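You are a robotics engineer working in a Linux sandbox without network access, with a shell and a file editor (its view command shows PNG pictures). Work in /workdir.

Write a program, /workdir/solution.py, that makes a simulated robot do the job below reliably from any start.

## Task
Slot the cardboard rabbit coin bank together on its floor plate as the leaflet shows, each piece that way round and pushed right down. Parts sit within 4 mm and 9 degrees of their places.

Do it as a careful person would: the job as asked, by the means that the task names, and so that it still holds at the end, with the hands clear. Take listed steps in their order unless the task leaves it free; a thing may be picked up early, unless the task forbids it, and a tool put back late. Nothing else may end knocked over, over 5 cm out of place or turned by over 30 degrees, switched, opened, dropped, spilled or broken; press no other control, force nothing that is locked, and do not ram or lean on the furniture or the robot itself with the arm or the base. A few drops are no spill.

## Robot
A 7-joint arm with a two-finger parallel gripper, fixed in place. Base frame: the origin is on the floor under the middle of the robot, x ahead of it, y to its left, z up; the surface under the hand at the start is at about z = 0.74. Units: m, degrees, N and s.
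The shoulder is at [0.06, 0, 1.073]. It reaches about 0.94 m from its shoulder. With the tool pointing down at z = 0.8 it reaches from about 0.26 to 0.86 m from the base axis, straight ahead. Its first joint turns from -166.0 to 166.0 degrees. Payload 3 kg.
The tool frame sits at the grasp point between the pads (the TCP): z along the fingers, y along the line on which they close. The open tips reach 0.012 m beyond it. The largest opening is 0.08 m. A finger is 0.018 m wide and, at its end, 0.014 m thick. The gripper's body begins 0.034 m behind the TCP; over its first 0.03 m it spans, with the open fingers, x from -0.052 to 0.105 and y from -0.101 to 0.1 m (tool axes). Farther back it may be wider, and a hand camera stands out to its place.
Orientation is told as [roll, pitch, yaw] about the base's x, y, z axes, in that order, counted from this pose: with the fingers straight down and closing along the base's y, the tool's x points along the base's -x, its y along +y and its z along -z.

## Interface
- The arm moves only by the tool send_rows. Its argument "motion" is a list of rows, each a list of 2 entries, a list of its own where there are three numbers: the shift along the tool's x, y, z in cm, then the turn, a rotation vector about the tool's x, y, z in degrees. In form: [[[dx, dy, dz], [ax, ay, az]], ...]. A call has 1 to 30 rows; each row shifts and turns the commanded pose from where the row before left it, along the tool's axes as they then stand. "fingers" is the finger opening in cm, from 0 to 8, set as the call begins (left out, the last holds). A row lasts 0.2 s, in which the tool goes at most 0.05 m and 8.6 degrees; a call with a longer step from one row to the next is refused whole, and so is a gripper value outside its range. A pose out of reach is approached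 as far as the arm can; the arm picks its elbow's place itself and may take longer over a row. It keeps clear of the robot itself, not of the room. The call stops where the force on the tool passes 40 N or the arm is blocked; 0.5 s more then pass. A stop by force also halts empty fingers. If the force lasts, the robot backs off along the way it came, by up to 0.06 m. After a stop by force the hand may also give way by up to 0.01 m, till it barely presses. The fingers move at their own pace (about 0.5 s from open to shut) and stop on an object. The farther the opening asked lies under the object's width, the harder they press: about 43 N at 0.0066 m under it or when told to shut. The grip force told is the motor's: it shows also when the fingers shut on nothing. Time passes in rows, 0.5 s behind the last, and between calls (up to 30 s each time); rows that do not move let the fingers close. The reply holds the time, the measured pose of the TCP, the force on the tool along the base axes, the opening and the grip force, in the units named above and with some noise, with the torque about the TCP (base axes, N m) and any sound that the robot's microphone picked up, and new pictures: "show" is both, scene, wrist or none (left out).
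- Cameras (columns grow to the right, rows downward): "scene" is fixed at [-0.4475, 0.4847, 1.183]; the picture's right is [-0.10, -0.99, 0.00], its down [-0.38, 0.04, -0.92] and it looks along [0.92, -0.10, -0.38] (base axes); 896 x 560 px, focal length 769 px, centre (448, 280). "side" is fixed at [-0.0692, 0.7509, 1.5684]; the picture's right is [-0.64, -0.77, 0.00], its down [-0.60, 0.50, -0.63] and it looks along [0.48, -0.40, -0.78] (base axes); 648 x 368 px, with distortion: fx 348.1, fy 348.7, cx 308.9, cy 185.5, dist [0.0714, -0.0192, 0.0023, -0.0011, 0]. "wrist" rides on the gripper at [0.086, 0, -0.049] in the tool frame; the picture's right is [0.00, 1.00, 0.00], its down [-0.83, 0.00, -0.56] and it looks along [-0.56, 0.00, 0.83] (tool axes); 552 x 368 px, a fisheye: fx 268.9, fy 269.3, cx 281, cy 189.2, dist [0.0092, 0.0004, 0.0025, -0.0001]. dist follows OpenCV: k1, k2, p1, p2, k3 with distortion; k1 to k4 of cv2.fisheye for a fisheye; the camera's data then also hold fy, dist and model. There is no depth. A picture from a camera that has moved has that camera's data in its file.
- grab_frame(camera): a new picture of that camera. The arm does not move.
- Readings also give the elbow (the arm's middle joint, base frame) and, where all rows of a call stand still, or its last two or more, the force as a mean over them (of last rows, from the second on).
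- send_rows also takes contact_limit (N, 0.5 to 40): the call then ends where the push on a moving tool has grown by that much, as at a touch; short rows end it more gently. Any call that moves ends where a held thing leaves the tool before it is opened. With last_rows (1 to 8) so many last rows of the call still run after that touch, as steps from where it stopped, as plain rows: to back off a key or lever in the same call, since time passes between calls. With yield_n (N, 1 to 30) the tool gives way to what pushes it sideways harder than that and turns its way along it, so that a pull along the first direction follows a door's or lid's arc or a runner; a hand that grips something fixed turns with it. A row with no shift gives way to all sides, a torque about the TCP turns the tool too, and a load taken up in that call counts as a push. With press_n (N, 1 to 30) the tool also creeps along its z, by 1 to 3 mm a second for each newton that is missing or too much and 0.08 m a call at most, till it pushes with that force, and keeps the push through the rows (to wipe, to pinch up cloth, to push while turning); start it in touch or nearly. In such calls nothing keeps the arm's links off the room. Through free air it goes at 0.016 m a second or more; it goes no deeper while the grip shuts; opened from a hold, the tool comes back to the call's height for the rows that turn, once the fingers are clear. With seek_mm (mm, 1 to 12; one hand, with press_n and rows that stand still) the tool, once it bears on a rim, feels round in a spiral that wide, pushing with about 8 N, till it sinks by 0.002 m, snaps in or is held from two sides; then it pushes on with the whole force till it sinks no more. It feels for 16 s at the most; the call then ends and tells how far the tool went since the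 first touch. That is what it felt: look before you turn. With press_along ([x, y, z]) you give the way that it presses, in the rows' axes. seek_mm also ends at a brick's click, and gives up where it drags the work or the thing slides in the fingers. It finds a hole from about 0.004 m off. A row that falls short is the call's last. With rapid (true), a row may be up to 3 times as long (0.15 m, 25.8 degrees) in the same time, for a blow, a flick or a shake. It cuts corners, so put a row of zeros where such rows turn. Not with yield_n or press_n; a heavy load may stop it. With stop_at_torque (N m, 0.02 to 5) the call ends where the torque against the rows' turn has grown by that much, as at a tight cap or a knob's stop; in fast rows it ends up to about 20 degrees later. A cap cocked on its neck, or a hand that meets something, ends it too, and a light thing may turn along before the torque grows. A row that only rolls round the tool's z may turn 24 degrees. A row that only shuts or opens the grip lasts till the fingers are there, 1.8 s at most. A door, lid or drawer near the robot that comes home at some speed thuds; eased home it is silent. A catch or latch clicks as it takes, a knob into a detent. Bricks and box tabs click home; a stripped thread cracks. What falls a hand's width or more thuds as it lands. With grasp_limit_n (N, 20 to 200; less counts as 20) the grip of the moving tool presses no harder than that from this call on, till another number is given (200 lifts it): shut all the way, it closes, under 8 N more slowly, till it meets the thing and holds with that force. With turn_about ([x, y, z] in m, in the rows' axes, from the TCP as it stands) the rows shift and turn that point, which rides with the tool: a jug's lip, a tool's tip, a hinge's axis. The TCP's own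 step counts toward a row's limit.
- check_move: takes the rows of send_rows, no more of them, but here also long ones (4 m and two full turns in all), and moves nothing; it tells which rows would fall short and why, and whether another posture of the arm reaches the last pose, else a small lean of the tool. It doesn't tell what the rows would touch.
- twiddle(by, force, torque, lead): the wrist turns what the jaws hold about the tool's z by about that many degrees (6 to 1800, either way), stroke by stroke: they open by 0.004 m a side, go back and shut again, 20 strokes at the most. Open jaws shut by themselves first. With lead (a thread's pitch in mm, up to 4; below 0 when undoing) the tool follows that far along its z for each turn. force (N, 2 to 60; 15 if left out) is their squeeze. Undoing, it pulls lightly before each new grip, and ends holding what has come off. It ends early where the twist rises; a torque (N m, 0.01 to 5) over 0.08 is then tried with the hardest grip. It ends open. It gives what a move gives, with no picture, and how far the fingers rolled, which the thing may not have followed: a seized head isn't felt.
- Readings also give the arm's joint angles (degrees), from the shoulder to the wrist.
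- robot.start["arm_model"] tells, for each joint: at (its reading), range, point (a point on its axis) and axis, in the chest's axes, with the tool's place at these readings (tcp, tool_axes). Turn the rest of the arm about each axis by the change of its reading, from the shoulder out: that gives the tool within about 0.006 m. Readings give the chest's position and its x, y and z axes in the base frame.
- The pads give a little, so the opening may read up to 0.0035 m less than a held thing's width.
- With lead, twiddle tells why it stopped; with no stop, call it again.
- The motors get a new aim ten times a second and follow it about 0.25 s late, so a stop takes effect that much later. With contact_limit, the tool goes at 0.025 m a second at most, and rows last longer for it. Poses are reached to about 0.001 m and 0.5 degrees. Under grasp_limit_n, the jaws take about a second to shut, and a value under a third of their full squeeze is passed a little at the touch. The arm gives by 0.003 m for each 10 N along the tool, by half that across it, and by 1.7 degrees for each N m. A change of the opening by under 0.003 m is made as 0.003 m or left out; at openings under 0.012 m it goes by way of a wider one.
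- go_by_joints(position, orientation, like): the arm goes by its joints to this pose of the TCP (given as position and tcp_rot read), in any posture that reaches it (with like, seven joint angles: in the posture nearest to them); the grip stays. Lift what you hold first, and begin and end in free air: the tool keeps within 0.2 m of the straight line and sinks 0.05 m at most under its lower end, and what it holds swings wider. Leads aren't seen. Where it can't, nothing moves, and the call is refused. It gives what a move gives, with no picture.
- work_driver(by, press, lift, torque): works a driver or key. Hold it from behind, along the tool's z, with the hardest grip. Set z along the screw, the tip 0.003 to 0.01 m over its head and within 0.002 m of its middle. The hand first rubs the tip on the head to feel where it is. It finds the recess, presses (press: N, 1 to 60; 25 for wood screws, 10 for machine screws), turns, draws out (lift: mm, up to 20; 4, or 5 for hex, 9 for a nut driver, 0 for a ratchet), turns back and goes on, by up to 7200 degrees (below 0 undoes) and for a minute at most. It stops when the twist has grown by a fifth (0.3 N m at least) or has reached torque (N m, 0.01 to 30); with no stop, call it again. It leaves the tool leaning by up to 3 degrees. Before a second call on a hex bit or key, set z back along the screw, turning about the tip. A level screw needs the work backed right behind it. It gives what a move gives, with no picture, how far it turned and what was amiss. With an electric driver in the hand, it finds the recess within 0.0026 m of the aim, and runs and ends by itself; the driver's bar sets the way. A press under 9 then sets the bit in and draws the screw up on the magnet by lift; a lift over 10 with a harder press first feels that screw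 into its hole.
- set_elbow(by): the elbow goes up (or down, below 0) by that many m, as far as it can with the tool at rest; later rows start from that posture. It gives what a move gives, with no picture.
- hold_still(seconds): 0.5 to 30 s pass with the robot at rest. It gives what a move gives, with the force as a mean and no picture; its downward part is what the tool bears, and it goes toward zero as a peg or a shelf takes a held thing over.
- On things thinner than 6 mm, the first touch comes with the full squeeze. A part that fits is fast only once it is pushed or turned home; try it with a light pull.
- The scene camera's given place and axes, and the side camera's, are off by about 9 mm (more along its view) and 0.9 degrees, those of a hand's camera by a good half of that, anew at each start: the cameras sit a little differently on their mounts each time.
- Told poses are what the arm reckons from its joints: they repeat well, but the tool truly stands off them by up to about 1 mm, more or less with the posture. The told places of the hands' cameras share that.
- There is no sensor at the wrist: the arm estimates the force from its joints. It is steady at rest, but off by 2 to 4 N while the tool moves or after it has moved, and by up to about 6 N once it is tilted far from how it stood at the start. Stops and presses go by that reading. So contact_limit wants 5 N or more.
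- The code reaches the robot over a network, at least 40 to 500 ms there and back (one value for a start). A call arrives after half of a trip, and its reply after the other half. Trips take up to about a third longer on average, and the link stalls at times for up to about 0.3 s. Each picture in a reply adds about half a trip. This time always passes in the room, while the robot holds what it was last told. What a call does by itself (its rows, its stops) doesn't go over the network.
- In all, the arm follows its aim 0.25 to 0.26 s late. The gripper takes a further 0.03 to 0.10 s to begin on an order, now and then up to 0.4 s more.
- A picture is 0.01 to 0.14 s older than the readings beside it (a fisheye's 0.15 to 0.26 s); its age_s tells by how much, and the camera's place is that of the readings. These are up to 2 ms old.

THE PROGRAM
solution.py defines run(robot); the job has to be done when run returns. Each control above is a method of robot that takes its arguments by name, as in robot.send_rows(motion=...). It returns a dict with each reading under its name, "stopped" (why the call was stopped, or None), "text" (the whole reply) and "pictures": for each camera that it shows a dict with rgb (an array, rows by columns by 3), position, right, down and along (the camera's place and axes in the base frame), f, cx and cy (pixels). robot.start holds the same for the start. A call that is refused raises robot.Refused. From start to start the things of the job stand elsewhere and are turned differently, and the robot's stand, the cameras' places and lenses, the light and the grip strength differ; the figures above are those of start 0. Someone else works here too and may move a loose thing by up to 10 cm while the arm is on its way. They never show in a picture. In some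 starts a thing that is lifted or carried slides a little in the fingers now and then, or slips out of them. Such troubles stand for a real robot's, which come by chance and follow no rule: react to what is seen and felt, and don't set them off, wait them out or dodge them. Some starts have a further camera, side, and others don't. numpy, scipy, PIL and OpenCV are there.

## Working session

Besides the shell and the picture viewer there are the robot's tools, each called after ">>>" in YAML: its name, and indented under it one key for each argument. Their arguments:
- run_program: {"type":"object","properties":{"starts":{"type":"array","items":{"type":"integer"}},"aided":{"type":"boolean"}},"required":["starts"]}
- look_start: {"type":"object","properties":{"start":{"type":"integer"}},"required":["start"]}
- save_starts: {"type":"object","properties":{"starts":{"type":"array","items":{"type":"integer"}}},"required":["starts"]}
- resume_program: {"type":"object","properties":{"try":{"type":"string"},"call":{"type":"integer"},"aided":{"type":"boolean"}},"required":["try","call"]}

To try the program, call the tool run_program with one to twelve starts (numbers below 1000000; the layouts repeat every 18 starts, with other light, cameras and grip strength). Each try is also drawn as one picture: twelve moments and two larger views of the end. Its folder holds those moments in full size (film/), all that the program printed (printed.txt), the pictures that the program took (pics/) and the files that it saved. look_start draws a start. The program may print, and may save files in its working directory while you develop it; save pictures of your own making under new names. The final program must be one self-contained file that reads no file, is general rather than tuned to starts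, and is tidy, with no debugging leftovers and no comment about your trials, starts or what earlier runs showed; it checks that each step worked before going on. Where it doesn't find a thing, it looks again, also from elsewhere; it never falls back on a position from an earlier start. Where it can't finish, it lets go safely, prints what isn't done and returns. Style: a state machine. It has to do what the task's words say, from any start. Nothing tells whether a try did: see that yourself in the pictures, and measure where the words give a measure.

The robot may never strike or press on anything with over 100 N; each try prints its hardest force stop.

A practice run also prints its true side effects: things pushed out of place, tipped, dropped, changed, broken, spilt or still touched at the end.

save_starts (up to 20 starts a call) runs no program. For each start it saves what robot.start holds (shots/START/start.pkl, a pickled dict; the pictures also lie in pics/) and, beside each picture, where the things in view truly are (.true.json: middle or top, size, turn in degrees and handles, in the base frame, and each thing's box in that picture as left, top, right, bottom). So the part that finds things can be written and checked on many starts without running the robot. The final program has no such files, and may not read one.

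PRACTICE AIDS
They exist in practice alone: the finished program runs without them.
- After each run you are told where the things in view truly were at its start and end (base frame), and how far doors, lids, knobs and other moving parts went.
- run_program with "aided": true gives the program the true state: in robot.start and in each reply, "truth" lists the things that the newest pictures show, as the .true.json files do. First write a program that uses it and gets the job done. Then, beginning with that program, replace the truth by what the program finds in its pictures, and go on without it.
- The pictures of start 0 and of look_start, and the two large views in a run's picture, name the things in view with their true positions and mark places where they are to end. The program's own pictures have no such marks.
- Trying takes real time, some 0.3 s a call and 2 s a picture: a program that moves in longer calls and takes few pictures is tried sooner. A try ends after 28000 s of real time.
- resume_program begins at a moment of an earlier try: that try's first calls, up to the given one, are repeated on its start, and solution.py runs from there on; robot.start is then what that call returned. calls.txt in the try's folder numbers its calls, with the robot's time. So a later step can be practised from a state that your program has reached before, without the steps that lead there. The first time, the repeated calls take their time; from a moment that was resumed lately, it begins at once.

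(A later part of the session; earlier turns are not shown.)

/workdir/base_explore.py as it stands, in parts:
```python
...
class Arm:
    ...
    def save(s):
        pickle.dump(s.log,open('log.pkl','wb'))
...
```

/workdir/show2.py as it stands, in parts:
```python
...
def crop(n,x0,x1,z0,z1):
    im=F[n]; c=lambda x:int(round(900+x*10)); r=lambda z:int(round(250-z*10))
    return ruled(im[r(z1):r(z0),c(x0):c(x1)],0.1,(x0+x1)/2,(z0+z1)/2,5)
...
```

```bash
cd /workdir; cat > tmp/sheet.py <<'E'
import sys, glob, os
from PIL import Image, ImageDraw
run,a,b,out=sys.argv[1],int(sys.argv[2]),int(sys.argv[3]),sys.argv[4]
fs=[f for f in sorted(glob.glob(run+'/pics/*_wrist.png')) if a<=int(os.path.basename(f)[:3])<=b]
cols=6; w,h=331,221
W=Image.new('RGB',(w*cols,h*((len(fs)+cols-1)//cols)))
for i,f in enumerate(fs):
    im=Image.open(f).convert('RGB').resize((w,h)); ImageDraw.Draw(im).text((3,3),os.path.basename(f)[:3],fill=(255,255,0))
    W.paste(im,((i%cols)*w,(i//cols)*h))
W.save(out); print(len(fs))
E
python tmp/sheet.py runs/043_start462 75 190 tmp/s1.png; sed -n 1806,1880p solution.py | sed -n '50,80p'; sed -n '/^def leaflet/,/^def /p' solution.py; grep -n "^TAIL\|^BACK\|^RUMP" -A7 solution.py
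```

```text
46
        tools = [shift(*part * way) @ touch @ shift(z=-back)
                 for part, back in ((0.3, 0), (1, 0), (0.6, 0), (0, 20), (0, 40), (1, 40))]
        return all(clearance(tool, 0, world) > 0.5 for tool in tools) and self.room(*tools[1::3]) > 1

    def miss(self):
        """Lists where to look for the piece: round the place where it was last, then all over the board."""
        piece, self.lost = self.piece, True
        last = FLAT if piece.pose is None else piece.pose
        spot = middle(piece.kind, last)[:2]
        others = np.array(list(product(range(-320, 321, 160), (-130, 20))))
        self.spots = [spot, *others[np.argsort(norm(others - spot, axis=1))]]
        part_way = [shift(z=height) @ self.place() for height in np.arange(0, piece.kind.entry + 8, 5)]
        self.hints = [last, self.taken, *part_way]
        return self.search

    def search(self):
        """Looks for the piece from all round the next spot."""
        piece = self.piece
        if not self.spots:
            return self.push_back
        x, y = self.spots.pop(0)
        self.mind_elbow()
        eyes = self.eyes_round(np.array([x, y, 20]), 130, 200)
        if len(eyes) < 2:
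            return self.search
        views = self.look_from(eyes[::max(round(len(eyes) / 5), 1)], fingers=8)
def leaflet():
    """The floor plate and the pieces in the order of the leaflet's steps."""
    def at(x, y, z, yaw=0):
        return shift(x, y, PLATE_TOP + z) @ turn(z=yaw)

    flanks = ("far flank", "near flank")
    return [
        Piece("floor plate", PLATE, at(0, 0, -CARD / 2) @ FLAT, pose=at(0, 0, -CARD / 2) @ FLAT, seated=True),
        Piece("far flank", FLANK, at(0, 27, 0), ("floor plate",)),
        Piece("near flank", FLANK, at(0, -27, 0), ("floor plate",)),
        Piece("chest", CHEST, at(-38, 0, 0, -90), flanks),
        Piece("rump", RUMP, at(38, 0, 0, -90), flanks),
        Piece("back", BACK, at(0, 0, 68, 180) @ FLAT, flanks),
        Piece("tail", TAIL, at(38, 0, 85.3), ("rump",)),
        Piece("far foot", FOOT, at(-38, 52, 14), ("chest",)),
        Piece("near foot", FOOT, at(-38, -52, 14), ("chest",)),
        Piece("far paw", PAW, at(-38, 37, 51), ("chest",)),
        Piece("near paw", PAW, at(-38, -37, 51), ("chest",)),
        Piece("carrot", CARROT, at(-62, 0, 53.8, 90), ("far paw", "near paw")),
        Piece("muzzle", MUZZLE, at(-38, 0, 95), ("chest",)),
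        Piece("face", FACE, at(-52, 0, 111.8, -90), ("muzzle",)),
        Piece("whiskers", WHISKERS, at(-78, 0, 104.9, -90), ("muzzle",)),
        Piece("far ear", EAR, at(-52, 16 + HEAD_SWAY, 137.5), ("face",)),
        Piece("near ear", EAR, at(-52, -16 - HEAD_SWAY, 137.5), ("face",)),
    ]


# ---------------------------------------------------------------- pictures

def sample(image, pixels):
171:RUMP = Kind(
172-    """23,0 24.8,3 24.8,33 29.2,33 29.2,3 31,0 39,0 42,1.5 43,4 43,52 42,63 39.3,71.5 35.3,79 29.5,85.7
173-    22.5,90.7 14.5,94 4,96 2.2,93 2.2,85.3""",
174-    True, grips=[by_faces(0, 81), by_faces(0, 81, -20), by_faces(-8, 80, -40)], entry=66, slotted=14)
175:BACK = Kind(
176-    "10.2,-24.8 10.2,-29 34,-29 35.5,-27.5 35.5,27.5 34,29 10.2,29 10.2,24.8",
177-    True, holder=10, grips=[Grip(inv(FLAT) @ shift(-22, 0, z) @ turn(y=180), 58) for z in (10, 10.8)],
178-    way=[(0, 0, 58, 0, 20, 0), (0, 0, 22, 0, 20, 0), (0, -1.5, 20, 0, 0, 0), (0, -1.5, 16, -7, 0, 0),
179-         (0, -1.5, 6, -7, 0, 0), (0, 0.8, 6, -7, 0, 0), (0, 0.8, 3, 0, 0, 0)], slotted=2.2)
180:TAIL = Kind(
181-    """-2.2,0 2.2,0 2.2,-19.8 4,-23 7.1,-22.9 8.4,-23.6 9.2,-26.1 11.1,-28.5 13.9,-29.7 16.1,-29.7 18.7,-28.5
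182-    21.1,-30.3 24.9,-31.5 27.7,-30.8 29.7,-28.8 30.6,-26.1 33.9,-26.3 36.9,-25.1 38.9,-22.5 39.4,-19.8
183-    38.7,-16.8 41.1,-15.1 42.7,-11.3 41.4,-7.1 38.7,-4.9 39.4,-2.3 38.9,0.9 36.9,3.5 33.9,4.7 30.6,4.4
184-    29.6,7.2 27.4,9.2 24.9,9.7 22.1,9.1 19.4,7.5 15.2,7.5 14.6,9.2 13.6,11.2 11.7,12 -8.1,12 -10.1,11.2
185-    -11,9.2 -11,-11.5 -10.1,-13.6 -8.1,-14.5 -4,-14.5 -2.2,-11.5""",
186-    grips=[by_faces(25.5, 7.5, 30, 180)], entry=34)
187-FOOT = Kind(
```

View /workdir/tmp/s1.png

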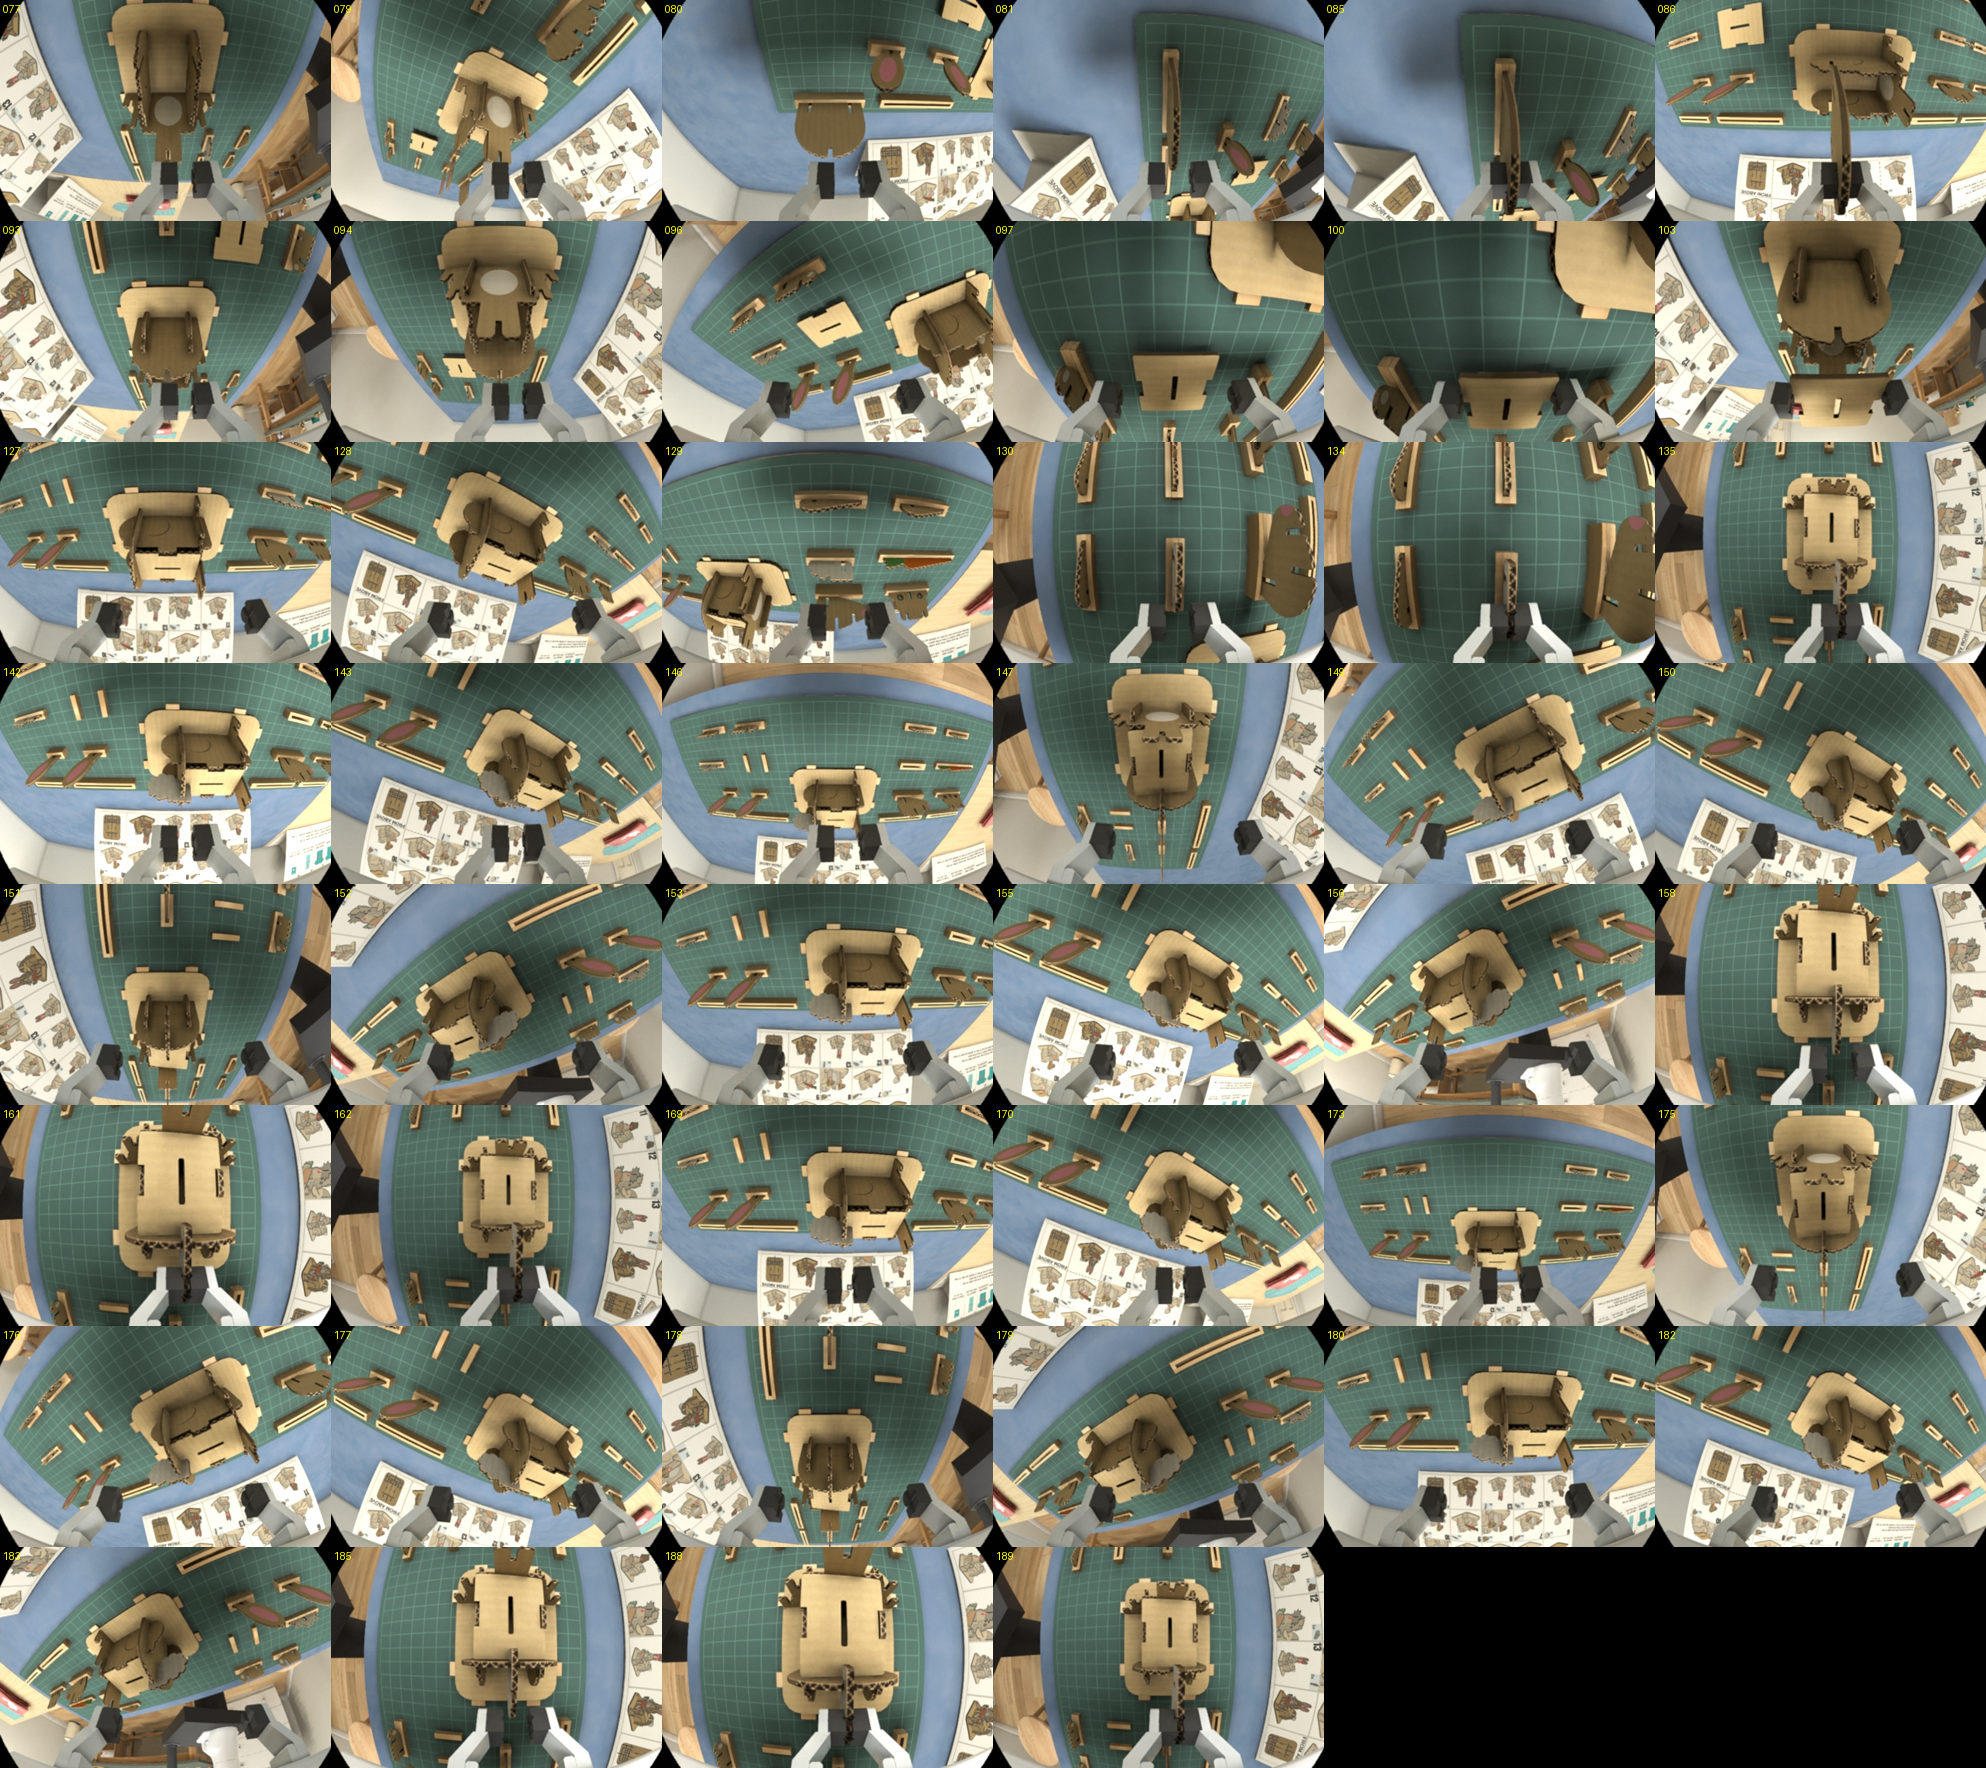

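```bash
cd /workdir; python tmp/sheet.py runs/043_start462 190 300 tmp/s2.png; python - <<'E'
from PIL import Image
fs=[('462','127'),('462','128'),('462','135'),('462','161'),('462','188'),('462','142')]
W=Image.new('RGB',(660*3,560*2))
import numpy as np
cs={'127':(285,165),'128':(295,170),'135':(285,150),'161':(295,130),'188':(310,130),'142':(330,150)}
for i,(s,f) in enumerate(fs):
    im=Image.open(f'runs/043_start{s}/pics/{f}_wrist.png').convert('RGB'); x,y=cs[f]
    W.paste(im.crop((x-130,y-110,x+130,y+110)).resize((660,560),Image.BICUBIC),((i%3)*660,(i//3)*560))
W.save('tmp/s3.png')
E
```

```text
49
```

View /workdir/tmp/s2.png

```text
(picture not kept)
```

View /workdir/tmp/s3.png

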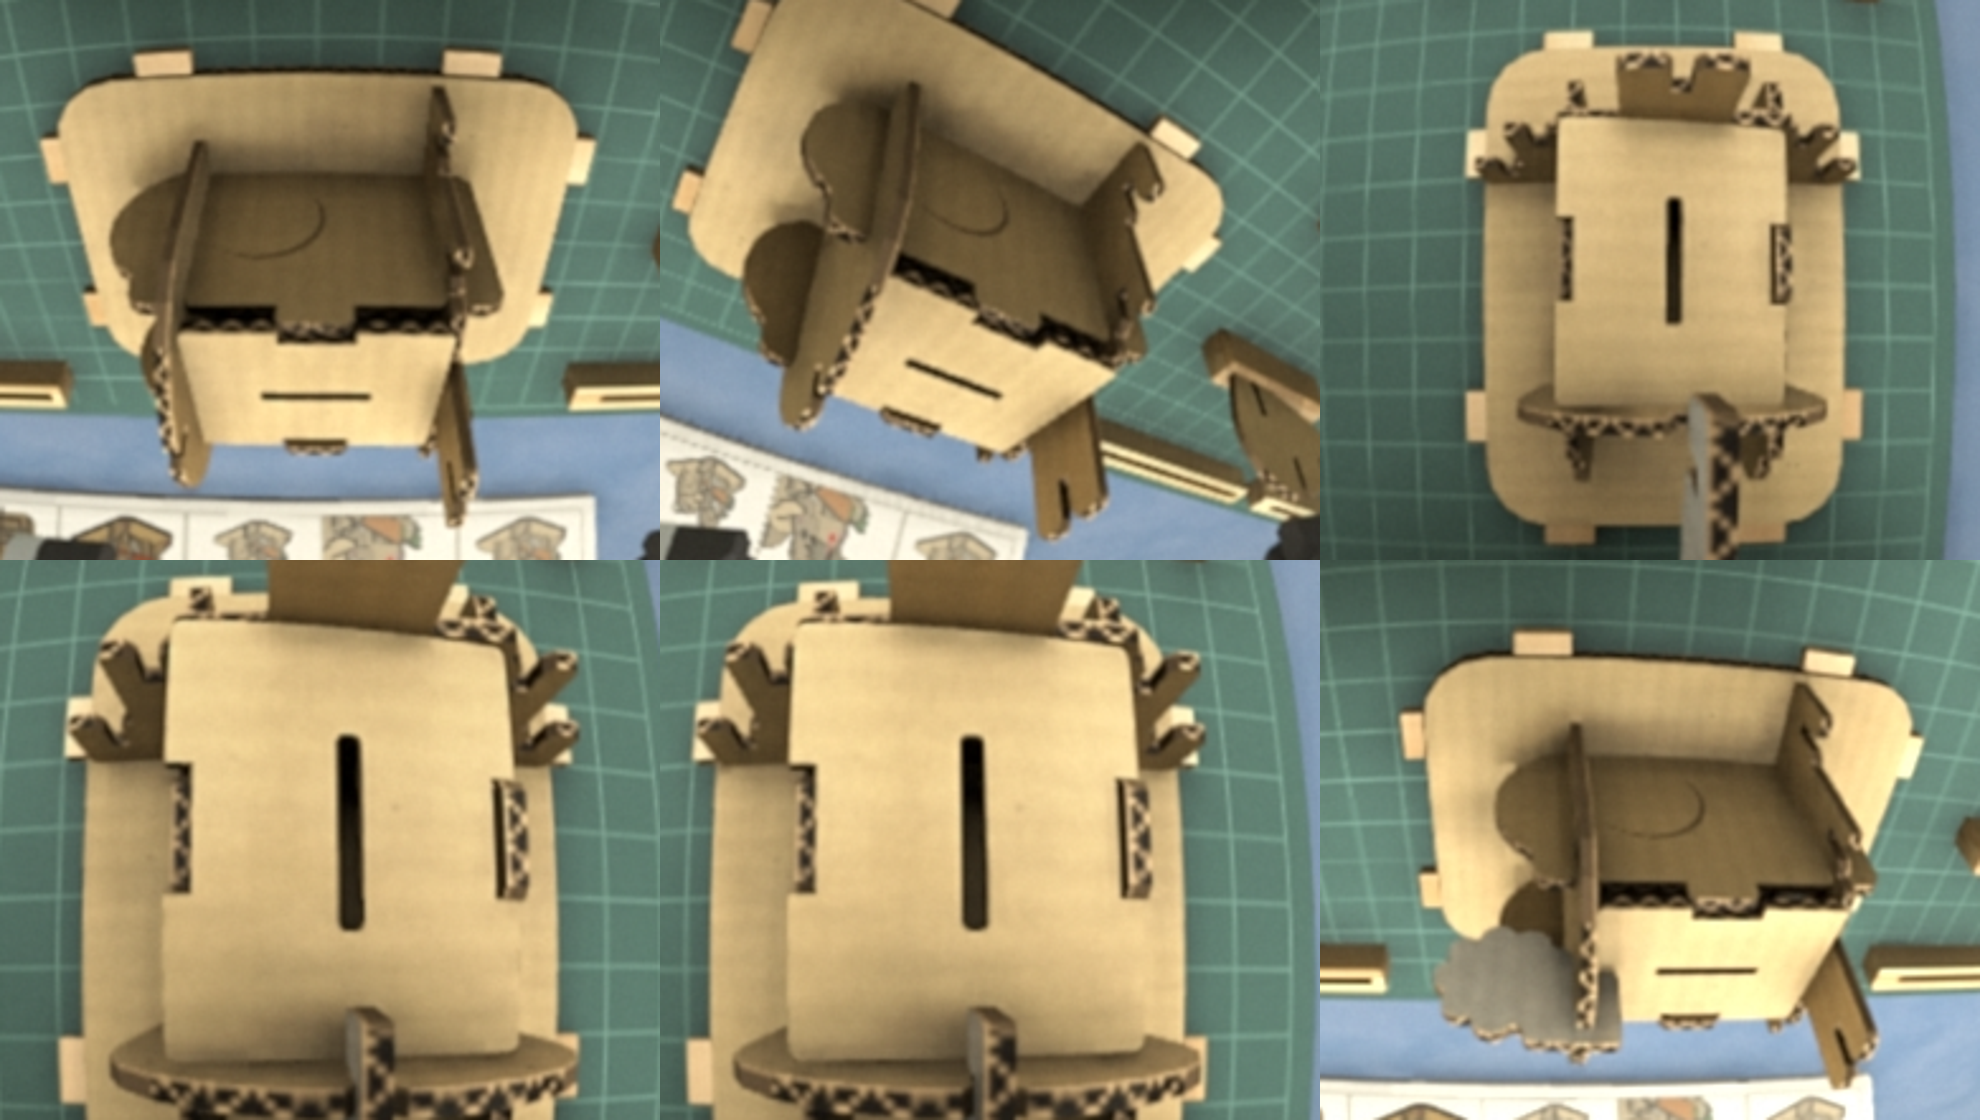

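```bash
cd /workdir; cat ed.py; ls src; grep -n "^PROBES\|^SEATED\|^STANDING\|^LYING\|^FREE\|^CREEP\|CREEP *[,=].*=\|^PLATE_TOP\|^FLAT\|PINCH.*=" -A1 solution.py; sed -n '/^def silhouette/,/^def /p;/^def fit_outline/,/^def /p;/^def from_tip/,/^def /p;/^def displaced/,/^def /p;/^def upright/,/^def /p' solution.py; grep -n "^FLANK" -A6 solution.py; sed -n '/    def look(self/,/def look_from/p' solution.py
```

```text
def sub(f,*pairs):
    f='/workdir/src/'+f; s=open(f).read()
    for a,b in pairs:
        assert s.count(a)==1,(f,a,s.count(a)); s=s.replace(a,b)
    open(f,'w').write(s)
def between(f,a,b,new):
    f='/workdir/src/'+f; s=open(f).read(); assert s.count(a)==1,(f,a,s.count(a)); i=s.index(a); j=s.index(b,i) if b else len(s)
    open(f,'w').write(s[:i]+new+s[j:])
a_head.py
b_parts.py
c_view.py
d_arm.py
e_fit.py
f_find.py
f_grips.py
g_job.py
x_dev.py
x_drop.py
x_exp1.py
x_exp2.py
x_exp3.py
x_exp4.py
x_exp5.py
x_exp6.py
x_push.py
x_shut.py
x_slide.py
x_stand.py
79:PLATE_TOP = 8.0
80-HOLDER_FLOOR = 2.0
--
83:FLAT = turn(x=-90)
84-
--
640:STANDING = (2, 0.3, 0.15, 0.3, 1, 0.3)
641-ROUGHLY_STANDING = (3, 2, 0.15, 0.3, 1, 0.3)
642:LYING = (2, 0.15, 2, 0.3, 3, 0.3)
643:SEATED = (0.3, 0.3, 0.3, 1, 1, 3)
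644:FREE = (2, 2, 2, 3, 3, 3)
645-
--
1255:SQUEEZE, PINCH = 45, 20
1256-BOARD_HEIGHT = 747
--
1258:PROBES = [(0, 0), (0, 0.7), (0, -0.7), (1.2, 0), (-1.2, 0), (0, 1.4), (0, -1.4), (0, 2.2), (0, -2.2)]
1259-MOST_SETBACKS, MOST_GRASPS, MOST_DRAGS, MOST_MEASURES = 14, 20, 8, 3
def silhouette(view, kind, pose, others):
    """The points of a piece's outline that a view shows against what lies behind:
    in the piece's frame, as pixels, and the pixels' tangents and outward normals."""
    eye = apply(inv(pose), view.pose[:3, 3])
    wall_shown = ((eye - kind.rim) * kind.outward).sum(1) > 0
    rows = []
    for side in (-1, 1):
        edge = wall_shown != (side * eye[1] > CARD / 2)
        points = kind.rim[edge] + (0, side * CARD / 2, 0)
        rows.append(np.stack([points, points + kind.along[edge], points + 0.7 * (kind.outward[edge] + (0, side, 0))]))
    points, ahead, beside = np.concatenate(rows, 1)
    placed = apply(pose, points)
    pixels = view.project(placed)
    tangent = view.project(apply(pose, ahead)) - pixels
    normal = unit(tangent[:, ::-1] * (-1, 1))
    normal *= np.sign(((view.project(apply(pose, beside)) - pixels) * normal).sum(1))[:, None]
    keep = view.shows(pixels) & ~view.behind_fingers(pixels)
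    keep &= norm(tangent, axis=1) * norm(placed - view.pose[:3, 3], axis=1) > 0.3 * view.focal[0]
    keep &= ~hidden(apply(pose, beside), view.pose[:3, 3], [(kind, pose), *others])
    return points[keep], pixels[keep], tangent[keep], normal[keep]


def new_flutes(view, known):
def fit_outline(views, kind, guess, spread, others, reaches=NARROW):
    """The pose near the guess at which a piece's outline lies on edges in the
    views, and the share of the outline that then does."""
    six = np.zeros(6)
    for reach in reaches:
        found = [(view, *outline_edges(view, kind, guess @ twist(six), others, reach)) for view in views]
        tried = sum(edges[-1] for edges in found)
        if tried < 12:
            return guess, 0.0

        def misfit(six):
            pose = guess @ twist(six)
            return np.concatenate([((view.project(apply(pose, points)) - pixels) * normal).sum(1)
                                   for view, points, pixels, normal, _ in found])

        six = solve(misfit, six, spread, reach / 3, rounds=3)
    return guess @ twist(six), (abs(misfit(six)) < 0.8).sum() / max(tried, 40)


# ---------------------------------------------------------------- a piece in the fingers

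def likeness(before, after, kind, hold):
def upright(heading):
    return turn(z=heading) @ turn(x=180)


def tilt(tool):
def from_tip(lean):
    """The shift to the tool from the middle of the fingertips, or from their lower corner if they lean."""
    return shift(-9 * np.sign(lean), 0, -12)


def wide(grip):
def displaced(pose, six):
    """A pose shifted, and turned about its own origin, along the board's axes."""
    return shift(*pose[:3, 3]) @ twist(six) @ shift(*-pose[:3, 3]) @ pose


class Job:
    """The state machine. Each state is a method that returns the next one.

    First:           locate, calibrate, draw_nearer, survey
    For each piece:  choose, inspect, plan, grasp, carry, (measure), insert, release, (press), verify
    After a setback: recover, miss, search, examine, (stand_aside, drag), and review once the piece is in
    Last:            push_back, review, leave
    """

    def __init__(self, robot):
        self.arm = Arm(robot)
        self.pieces, self.fixtures = leaflet(), list(STOPS)
        self.start_view = View(robot.start["pictures"]["wrist"], self.arm.pose, self.arm.opening)
        self.camera = inv(self.arm.pose) @ self.start_view.told
        self.mount = np.eye(4)
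        self.board = self.scene = self.piece = self.grip = self.hold = self.held = self.aside = None
        self.spots, self.hints, self.finds, self.taken = [], [], [], FLAT
        self.drawn = self.felt = 0.0
        self.blocked = self.lost = False
        self.setbacks = self.grasps = self.drags = self.measures = 0
        self.resume = self.locate

    def run(self):
        state = self.locate
        while state != self.leave:
            try:
                state = state()
            except (Surprise, ValueError, self.arm.robot.Refused) as surprise:
                print(f"{state.__name__}, {self.piece.name if self.piece else 'board'}: {str(surprise)[:60]}")
                self.setbacks += 1
                state = self.recover if self.setbacks <= MOST_SETBACKS else self.leave
        self.leave()
        undone = [piece.name for piece in self.pieces if not piece.seated]
        print("Not done: " + ", ".join(undone) if undone else "The rabbit is put together.")

    # ------------------------------------------------------------ moving

    @property
    def here(self):
        return inv(self.board) @ self.arm.pose

    @property
    def aim(self):
        return inv(self.board) @ self.arm.aim

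    @property
    def holding(self):
        if self.hold is None:
            return False
        least, most = (-3.6, 1.5) if self.grip.span == CARD else (-7, 4)
        return least < self.arm.opening - self.grip.span < most

    def bodies(self, but=None):
        return self.fixtures + [(piece.kind, piece.pose) for piece in self.pieces
                                if piece.pose is not None and piece is not but]

    def room(self, *tools):
        return min(self.arm.posture(self.board @ tool)[1] for tool in tools)

    def reachable(self, tools):
        return max(tools, key=lambda tool: min(self.room(tool), 8))

    def feel(self, *legs, **options):
        """A move that may end early; tells why it did."""
        return self.arm.move(*[(self.board @ pose, step) for pose, step in legs], **options)

    def go(self, *legs, **options):
        why = self.feel(*legs, **options)
        if why:
            raise Surprise(why)

    def clear_height(self, start, goal):
        """How high the tool has to be to pass over all that stands near its way."""
        way = np.linspace(start[:2, 3], goal[:2, 3], 12)
        top = 115 if any(piece.pose is None for piece in self.pieces) else 40
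        for slab, pose in self.bodies(self.piece if self.hold is not None else None):
            rim = apply(pose, slab.rim)
            if norm(rim[::8, None, :2] - way, axis=2).min() < 140:
                top = max(top, rim[:, 2].max())
        hanging = max(tool[2, 3] - lowest(tool, self.arm.opening) for tool in (start, goal))
        if self.hold is not None:
            hanging = max(hanging, *(tool[2, 3] - apply(tool @ self.hold, self.piece.kind.rim)[:, 2].min() + 12
                                     for tool in (start, goal)))
        return top + hanging + 22

    def way_to(self, goal):
        height = self.clear_height(self.aim, goal)
        return [(raised(self.aim, height), FAST), (raised(goal, height), FAST), (goal, 30)]

    def mind_elbow(self):
        if abs(self.arm.reading["joint angles"][2]) > 40:
            self.feel((raised(self.aim, self.clear_height(self.aim, self.aim) + 50), FAST))
            self.arm.unwind()

    # ------------------------------------------------------------ looking

    def picture(self, *legs, **options):
        self.go(*legs, show="wrist", **options)
        view = View(self.arm.reading["pictures"]["wrist"], self.arm.pose, self.arm.opening, self.start_view.cast)
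        view.pose = inv(self.board) @ view.told @ self.mount
        return view

    def scene_picture(self, *legs):
        self.go(*legs, show="scene")
        told = self.scene.told if self.scene else None
        view = View(self.arm.reading["pictures"]["scene"], self.arm.pose, self.arm.opening, 1, told)
        view.pose = inv(self.board) @ view.told
        return view

    def look(self, *legs, **options):
        """Moves, takes a picture and sets the board's place by it; a change has to show twice."""
        view = self.picture(*legs, **options)
        for _ in range(3):
            expected = view.pose
            if fit_grid(view):
                self.board = view.told @ self.mount @ inv(view.pose)
                if gap(expected, view.pose)[0] < 3:
                    return view
            view = self.picture()
        raise Surprise("the board is not where it was")

    def look_from(self, eyes, **options):
        return [self.look(*self.way_to(eye), **options) for eye in eyes]

    def eye(self, place, heading, target=None):
        """The tool's pose with the camera at a place; with a target, leaned most of the way toward it."""
        pose = upright(heading)
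        if target is not None:
            axis = np.cross((pose @ self.camera)[:3, 2], unit(np.subtract(target, place)))
            pose = turn(*np.degrees(axis) * 0.8) @ pose
        pose = shift(*place - (pose @ self.camera @ self.mount)[:3, 3]) @ pose
        return raised(pose, self.clear_height(pose, pose))

    def eyes_round(self, centre, out, up):
        """Tool poses in a ring round a point, as far as the arm and the leaflet allow."""
        eyes = [self.eye(centre + apply(turn(z=heading), (out, 0, up)), heading, centre)
                for heading in range(-210, 121, 30)]
        return [eye for eye in eyes if (eye @ self.camera)[1, 3] < BOARD_Y[1] + 25 and self.room(eye) > 8]

    def eyes_on(self, piece, count):
        """The tool poses that show most of a piece."""
        centre = middle(piece.kind, piece.pose)

        def shown(eye):
            view = copy(self.start_view)
            view.pose = eye @ self.camera
            tangents = silhouette(view, piece.kind, piece.pose, self.bodies(piece))[2]
            return norm(tangents, axis=1).sum() * abs(unit(view.pose[:3, 3] - centre) @ piece.pose[:3, 1])

        return sorted(self.eyes_round(centre, 150, 130), key=shown, reverse=True)[:count]

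    def overview(self, tool):
        view = self.picture(*self.way_to(tool))
        return view if find_board(view) else None

    def find_again(self):
        for x, y, z in ((0, -150, 230), (0, -150, 330), (150, -200, 330), (-150, -200, 330)):
            tool = shift(x, y, z) @ upright(-90)
            view = self.overview(raised(tool, self.clear_height(tool, tool)))
            if view:
                self.board = view.told @ self.mount @ inv(view.pose)
                return
        raise Surprise("the board is not in sight")

    # ------------------------------------------------------------ the board and the kit

    def first_views(self):
        if not self.setbacks:
            self.start_view.pose = inv(self.board) @ self.start_view.told
            yield self.start_view
        for bearing in self.arm.bearing(self.arm.pose) + np.array([0, -25, -50, 15, -75]):
            yield self.picture((turn(z=bearing) @ shift(450, 0, 330) @ upright(180), FAST))

    def locate(self):
        """Finds the board, in the first picture or else from places over the table."""
        self.board = shift(z=BOARD_HEIGHT)
        view = next(filter(find_board, self.first_views()), None)
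        if view is None:
            raise Surprise("the board is not in sight")
        self.board = view.told @ inv(view.pose)
        return self.calibrate

    def calibrate(self):
        """Finds how the camera sits on the hand. Views between which only the wrist rolls count most."""
        spot = shift(0, -100, 175 + 15 * self.setbacks)
        stands = [(spot @ upright(heading), 1) for heading in (-180, -90, 0)]
        for leans in ((-22, -17, -12), (28, 22, 16)):
            tools = [spot @ shift(y=2.5 * lean) @ turn(x=lean) @ upright(-90) for lean in leans]
            stands.append((self.reachable(tools), 0.4))
        views = [(self.overview(tool), weight) for tool, weight in stands]
        if not all(view for view, _ in views):
            raise Surprise("the board is not in sight")

        def misfit(x):
            return np.concatenate([
                untwist(inv(self.board @ twist(x[6:]) @ view.pose) @ view.told @ twist(x[:6]))
                * (1, 1, 1, 5, 5, 5) * weight for view, weight in views])

        x = solve(misfit, np.zeros(12), 100)
        if abs(misfit(x)).max() > 2:
            raise Surprise("the views disagree")
        self.mount, self.board = twist(x[:6]), self.board @ twist(x[6:])
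        return self.draw_nearer

    def slide_board(self, edge, by):
        """Slides the board along its y, with the corners of both fingertips behind an edge."""
        way = np.sign(by)
        touch = edge @ upright(-90) @ from_tip(-way)
        behind = shift(y=-7 * way) @ touch
        self.look(*self.way_to(shift(z=30) @ behind), fingers=8)
        before = self.board
        self.go((behind, 4), contact_limit=10)
        self.feel((shift(y=by + 2.5 * way) @ touch, CREEP), contact_limit=22)
        off = shift(y=-7 * way) @ self.aim
        self.go((off, SLOW), (shift(z=30) @ off, SLOW))
        self.find_again()
        self.drawn += (inv(self.board) @ before)[1, 3]

    def draw_nearer(self):
        """Draws the board closer, by the plate's far stops, if its last row is at the arm's full stretch."""
        self.resume = self.draw_nearer
        for _ in range(3):
            too_far = -apply(inv(self.board), self.arm.points[1])[1] - EASY_REACH
            by = min(too_far, MOST_DRAWN - self.drawn)
            if by > 5:
                self.slide_board(shift(0, PLATE_HALF[1] + 8, 2.5), -by)
        return self.survey

    def survey(self):
        """Finds the pieces from four places over each half of the board, and from others if need be."""
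        self.resume = self.survey
        views = []
        for x in (240, 170):
            for side, heading in ((1, 180), (-1, 0)):
                stands = [[((side * (x - 120), y, 250), heading) for y in (70, 40, 10, -20, -50)],
                          [((side * x, y, 300), -90, (side * x, y + 10, 0)) for y in (-60, -100, -140)],
                          [((side * x, y, 230), -90, (side * x, 40, 50)) for y in (-130, -160, -190)],
                          [((side * x, y, 200), -90, (side * x, -110, 20)) for y in (-290, -260, -230)]]
                eyes = [self.reachable([self.eye(*stand) for stand in options]) for options in stands[::side]]
< truncated lines 348-482 >
        six = solve(lambda six: (apply(piece.seat @ twist(six), planned) - real).ravel(), np.zeros(6), 20, rounds=2)
        return piece.seat @ twist(six)

    def carry_to(self, pose):
        """Lifts the piece out of where it is, takes it to a pose and looks at it there."""
        lifted = shift(z=25) @ self.aim
        goal = pose @ inv(self.hold)
        clear = self.clear_height(self.aim, goal)
        view = self.look((lifted, SLOW), (raised(lifted, clear), FAST), (raised(goal, clear), FAST), (goal, 25))
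        if not self.holding:
            raise Surprise("it left the fingers")
        view.pose = self.camera @ self.mount
        return view

    def carry(self):
        """Takes the piece over its seat and checks that it has not moved in the fingers."""
        kind = self.piece.kind
        view = self.carry_to(displaced(self.place(), kind.way[0]))
        if self.measures >= MOST_MEASURES:
            return self.insert
        if self.grip.span != CARD:
            return self.reseat(*find_pinched(view, kind, self.hold), 3) or self.insert
        alike = likeness(self.held, view, kind, self.hold)
        return self.measure if alike < (0.25 if self.measures else 0.7) else self.insert

    def reseat(self, hold, share, least):
        """Takes on a measured hold if the piece has moved by more than the least, and then gives the next state."""
        piece = self.piece
        if share < 0.35:
            raise Surprise("not seen in the fingers")
        if apart(piece.kind, hold, self.hold) < least:
            return None
        self.hold, self.grip = hold, Grip(inv(hold), self.grip.span)
        self.measures += self.grip.span != CARD
        reaches = self.fits(cloud(self.bodies(piece)), -3, shift(z=piece.kind.drop) @ piece.seat, self.grip)
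        return self.carry if reaches else self.recover

    def showing(self):
        """Two tool poses, half a turn apart, in which the fixed camera sees the held piece against the bare board."""
        view, options = self.scene, []
        view.pose = inv(self.board) @ view.told
        cover = view.cover(self.bodies(self.piece))
        ball = np.array(list(product(range(-45, 46, 15), range(-45, 46, 15), range(-75, 1, 15))))
        for x, y in product(range(-350, 351, 50), range(-200, 0, 45)):
            spot = shift(x, y) @ upright(0)
            for height in self.clear_height(spot, spot) + np.array([10, 50]):
                away, points = (x, y, height) - view.pose[:3, 3], ball + (x, y, height)
                pixels = view.project(points)
                flaw = sample(cover, pixels).mean() + 0.5 * (~view.against_board(points)).mean() + norm(away) / 2000
                bearing = np.degrees(np.arctan2(away[1], away[0]))
                options += [(flaw, [shift(x, y, height) @ upright(bearing + askew + half) for half in (0, 180)])
                            for askew in (70, 110) if view.shows(pixels).all()]
        options.sort(key=lambda option: option[0])
        return next((tools for _, tools in options if self.room(*tools) > 8), [])

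    def measure(self):
        """Shows the piece to the fixed camera from both sides, to find how it now sits in the fingers."""
        piece, views, covers = self.piece, [], []
        self.measures += 1
        for tool in self.showing():
            view = self.scene_picture(*([(tool, FAST)] if views else self.way_to(tool)))
            covers.append(view.cover(self.bodies(piece)))
            view.pose, view.board_warmth = inv(self.arm.pose) @ view.told, self.scene.board_warmth
            views.append(view)
        if not views:
            raise Surprise("no place to show it")
        self.held, blocked, self.blocked = self.picture(), self.blocked, False
        return self.reseat(*find_hold(views, covers, piece.kind, self.hold), 0 if blocked else 3) or self.carry

    def insert(self):
        """Feels the piece down, a little aside where it is blocked."""
        kind, place = self.piece.kind, self.place()
        if kind.way[1:]:
            self.go(*[(displaced(place, six) @ inv(self.hold), 4) for six in kind.way[1:]], contact_limit=14)
        tool = place @ inv(self.hold)
        up = place[:3, abs(place[2, :3]).argmax()]
        up = up * np.sign(up[2])
        along = unit(np.cross(tool[:3, 1], up))
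        for x, y in PROBES:
            aside = x * along + y * np.cross(up, along)
            if x or y:
                self.go((shift(*up * 3) @ self.aim, SLOW), (shift(*aside + up * (self.felt + 3)) @ tool, SLOW))
            self.feel((shift(*aside + up * (kind.drop or -2.5)) @ tool, CREEP), contact_limit=8)
            self.felt = (self.here - tool)[:3, 3] @ up
            if not self.holding:
                raise Surprise("it left the fingers")
            if self.felt < kind.slotted:
                return self.release
        if kind is BACK and self.felt < 20:
            return self.release
        if self.measures >= MOST_MEASURES or self.grip.span != CARD:
            raise Surprise("blocked")
        self.blocked = True
        self.go((shift(*up * kind.entry) @ self.aim, SLOW))
        return self.measure

    def let_go(self, pose, away, opening):
        """Opens the fingers and draws them off the piece, which is left at a pose."""
        self.go(fingers=opening / 10)
        self.piece.pose, self.hold = pose, None
        self.go((away, SLOW))

    def release(self):
        piece = self.piece
        place = piece.seat if piece.into[0] in ("muzzle", "face") else self.place()
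        self.go((shift(z=max(piece.kind.drop, self.felt)) @ place @ inv(self.hold), SLOW))
        if self.grip.span == CARD:
            self.let_go(place, shift(z=45) @ self.aim, CARD + 4.5)
        else:
            self.let_go(place, self.aim @ shift(z=-45), 80 if self.grip.span > 55 else wide(self.grip))
        return self.press if piece.kind.drop else self.verify

    def press(self):
        """Pushes down, with shut fingertips, a piece that the hand could not take all the way."""
        piece = self.piece
        top = piece.kind.rim[abs(piece.kind.rim[:, 0]) < 2, 2].max()
        touch = shift(*apply(piece.pose, (0, 0, top))) @ turn(y=-15) @ upright(0) @ from_tip(0)
        self.look(*self.way_to(touch @ shift(z=-15)), fingers=0)
        self.feel((shift(z=-5) @ touch, CREEP), contact_limit=8)
        self.go((touch @ shift(z=-25), SLOW))
        return self.verify

    def at_home(self, pose):
        off = untwist(pose @ inv(self.piece.seat))
        way = middle(self.piece.kind, pose) - middle(self.piece.kind, self.piece.seat)
        return way[2] < 2 and norm(way) < 4 and norm(off[3:]) < 8

    def verify(self):
        """Looks whether the piece is right down, and how the pieces that will bear others stand."""
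        piece = self.piece
        views = self.look_from(self.eyes_on(piece, 2))
        guesses = [nearest_twin(piece.kind, piece.pose, piece.seat)] + [shift(z=up) @ self.place() for up in (0, 4, 8)]
        fits = [fit_outline(views, piece.kind, guess, SEATED, self.bodies(piece)) for guess in guesses]
        pose, share = max(fits, key=lambda fit: fit[1] + 0.1 * self.at_home(fit[0]))
        if share < 0.3 or not self.at_home(pose):
            raise Surprise("not seen in its place")
        piece.seated, piece.pose = True, self.place()
        for other in self.pieces:
            if other.seated and other.kind in (PAW, MUZZLE, FACE):
                pose, share = fit_outline(views, other.kind, other.pose, SEATED, self.bodies(other))
                if share > 0.5:
                    other.pose = pose
        return self.review if self.lost else self.choose

    def review(self):
        """Looks all round the rabbit for a piece that has come off since it was set."""
        self.resume = self.review
        self.mind_elbow()
        views = self.look_from(self.eyes_round(np.array([0, 0, 70]), 160, 140)[::2])
        for piece in self.pieces[1:]:
            if piece.seated and not piece.doubted:
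                piece.doubted = fit_outline(views, piece.kind, piece.pose, SEATED, self.bodies(piece))[1] < 0.2
                if piece.doubted:
                    self.piece, self.resume, self.lost, piece.seated = piece, self.miss, True, False
                    return self.verify
        return self.choose if self.piece else self.leave

    # ------------------------------------------------------------ setbacks

    def recover(self):
        """Gets the hand clear and finds the board anew."""
        piece = self.piece
        if self.hold is not None and not self.holding:
            piece.pose, self.hold = self.here @ self.hold, None
        self.arm.aim = self.arm.pose
        if self.hold is None and self.arm.opening < 15:
            self.go(fingers=1.5)
        self.feel((shift(z=25 + (piece.kind.entry if self.holding else 10)) @ self.aim, SLOW))
        self.mind_elbow()
        if self.resume == self.locate:
            return self.locate
        self.find_again()
        if not self.holding:
            return self.resume
        world = cloud(self.bodies(piece))
        places = (self.free_place(self.grip, stance, world) for stance in regrips(piece).stances_for(self.grip))
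        self.aside = next((place for place in places if place is not None), None)
        return self.carry if self.aside is None else self.stand_aside

    def stand_aside(self):
        """Leaves the piece on the board, where it can be seen and gripped anew."""
        self.carry_to(shift(z=35) @ self.aside)
        self.feel((shift(z=-2) @ self.aside @ inv(self.hold), CREEP), contact_limit=6)
        self.let_go(self.aside, self.aim @ shift(z=-45), wide(self.grip))
        return self.miss

    def drag(self):
        """Draws a piece that no grip can take toward the open board, under the shut fingertips."""
        piece = self.piece
        self.drags += 1
        world = cloud(self.bodies(piece))
        in_reach = (touch for touch in touches(piece.kind, piece.pose, world[::2]) if self.room(touch) > 3)
        options = product(ways_out(piece.kind, piece.pose, world)[:15], islice(in_reach, 20))
        way, touch = next((option for option in options if self.passes(world, *option)), (None, None))
        if touch is None:
            raise Surprise("no finger gets at it")
        self.look(*self.way_to(touch @ shift(z=-40)), fingers=0)
        self.feel((touch @ shift(z=-10), 5), (shift(z=-12) @ touch, CREEP), contact_limit=6)
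        pressed = shift(z=-1.5) @ self.here
        self.feel((pressed, CREEP), (shift(*way) @ pressed, 4), contact_limit=14)
        piece.pose = shift(*(self.here - pressed)[:3, 3]) @ piece.pose
        self.go((self.aim @ shift(z=-40), SLOW))
        return self.miss

    def passes(self, world, way, touch):
        """Whether the shut hand can come to a touch, go a way from there and draw back at its end."""
        tools = [shift(*part * way) @ touch @ shift(z=-back)
                 for part, back in ((0.3, 0), (1, 0), (0.6, 0), (0, 20), (0, 40), (1, 40))]
        return all(clearance(tool, 0, world) > 0.5 for tool in tools) and self.room(*tools[1::3]) > 1

    def miss(self):
        """Lists where to look for the piece: round the place where it was last, then all over the board."""
        piece, self.lost = self.piece, True
        last = FLAT if piece.pose is None else piece.pose
        spot = middle(piece.kind, last)[:2]
        others = np.array(list(product(range(-320, 321, 160), (-130, 20))))
        self.spots = [spot, *others[np.argsort(norm(others - spot, axis=1))]]
        part_way = [shift(z=height) @ self.place() for height in np.arange(0, piece.kind.entry + 8, 5)]
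        self.hints = [last, self.taken, *part_way]
        return self.search

    def search(self):
        """Looks for the piece from all round the next spot."""
        piece = self.piece
        if not self.spots:
            return self.push_back
        x, y = self.spots.pop(0)
        self.mind_elbow()
        eyes = self.eyes_round(np.array([x, y, 20]), 130, 200)
        if len(eyes) < 2:
            return self.search
        views = self.look_from(eyes[::max(round(len(eyes) / 5), 1)], fingers=8)
        box = (x - 140, y - 140, 0), (x + 140, y + 140, 210)
        self.finds = find_loose(views, piece.kind, self.bodies(piece), *box, self.hints, least=0.3)
        return self.examine

    def examine(self):
        """Takes a close look at the likeliest find."""
        piece, kind = self.piece, self.piece.kind
        if not self.finds:
            return self.search
        piece.pose = nearest_twin(kind, self.finds.pop(0), self.hints[0])
        views = self.look_from(self.eyes_on(piece, 3))
        spread = FREE if levelled(kind, piece.pose) is None else LYING
        pose, share = fit_outline(views, kind, piece.pose, spread, self.bodies(piece))
        home = self.at_home(nearest_twin(kind, pose, piece.seat))
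        if share < (0.35 if home else 0.45):
            piece.pose = self.hints[0]
            return self.examine
        piece.pose = pose
        return self.verify if home else self.plan

    # ------------------------------------------------------------ the end

    def push_back(self):
        """Puts the board back where it was."""
        self.resume = self.leave if self.piece else self.review
        for _ in range(4):
            if self.drawn > 2.5:
                self.slide_board(shift(0, BOARD_Y[0], -3) @ turn(x=5), self.drawn)
        return self.resume

    def leave(self):
        """Puts down what the hand still holds and takes the hand clear."""
        if self.holding:
            low = shift(0, -140, 14) @ shift(*-self.aim[:3, 3]) @ self.aim
            self.feel(*self.way_to(raised(low, 130)))
            self.feel((low, 5), contact_limit=8)
            self.feel(fingers=wide(self.grip) / 10)
        self.feel((raised(self.aim, 330), FAST))


def run(robot):
160:FLANK = Kind(
161-    """-47,0 -20,0 -20,-5 -17.5,-7.5 17.5,-7.5 20,-5 20,0 45,0 48.3,0.5 51,2 56.5,7.5 60.5,14 63,21 64,29
162-    62.9,37 60.3,44 56.3,50.3 52.6,54 52,55.5 52,59 51,62.5 48.8,65 45.5,66 42,66 40.2,63 40.2,33 35.8,33
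163-    35.8,63 34,66 10,66 10,70.5 8,73 -8,73 -10,70.5 -10,66 -34,66 -35.8,63 -35.8,33 -40.2,33 -40.2,63
164-    -42,66 -45,66 -48.5,65 -51,62.5 -52,59 -52,5 -51.3,2.5 -49.5,0.7""",
165-    grips=[by_faces(0, 48), by_faces(6, 47, 20), by_faces(20, 54, 40)], entry=7.5, slotted=5.5)
166-CHEST = Kind(
    def look(self, *legs, **options):
        """Moves, takes a picture and sets the board's place by it; a change has to show twice."""
        view = self.picture(*legs, **options)
        for _ in range(3):
            expected = view.pose
            if fit_grid(view):
                self.board = view.told @ self.mount @ inv(view.pose)
                if gap(expected, view.pose)[0] < 3:
                    return view
            view = self.picture()
        raise Surprise("the board is not where it was")

    def look_from(self, eyes, **options):
```

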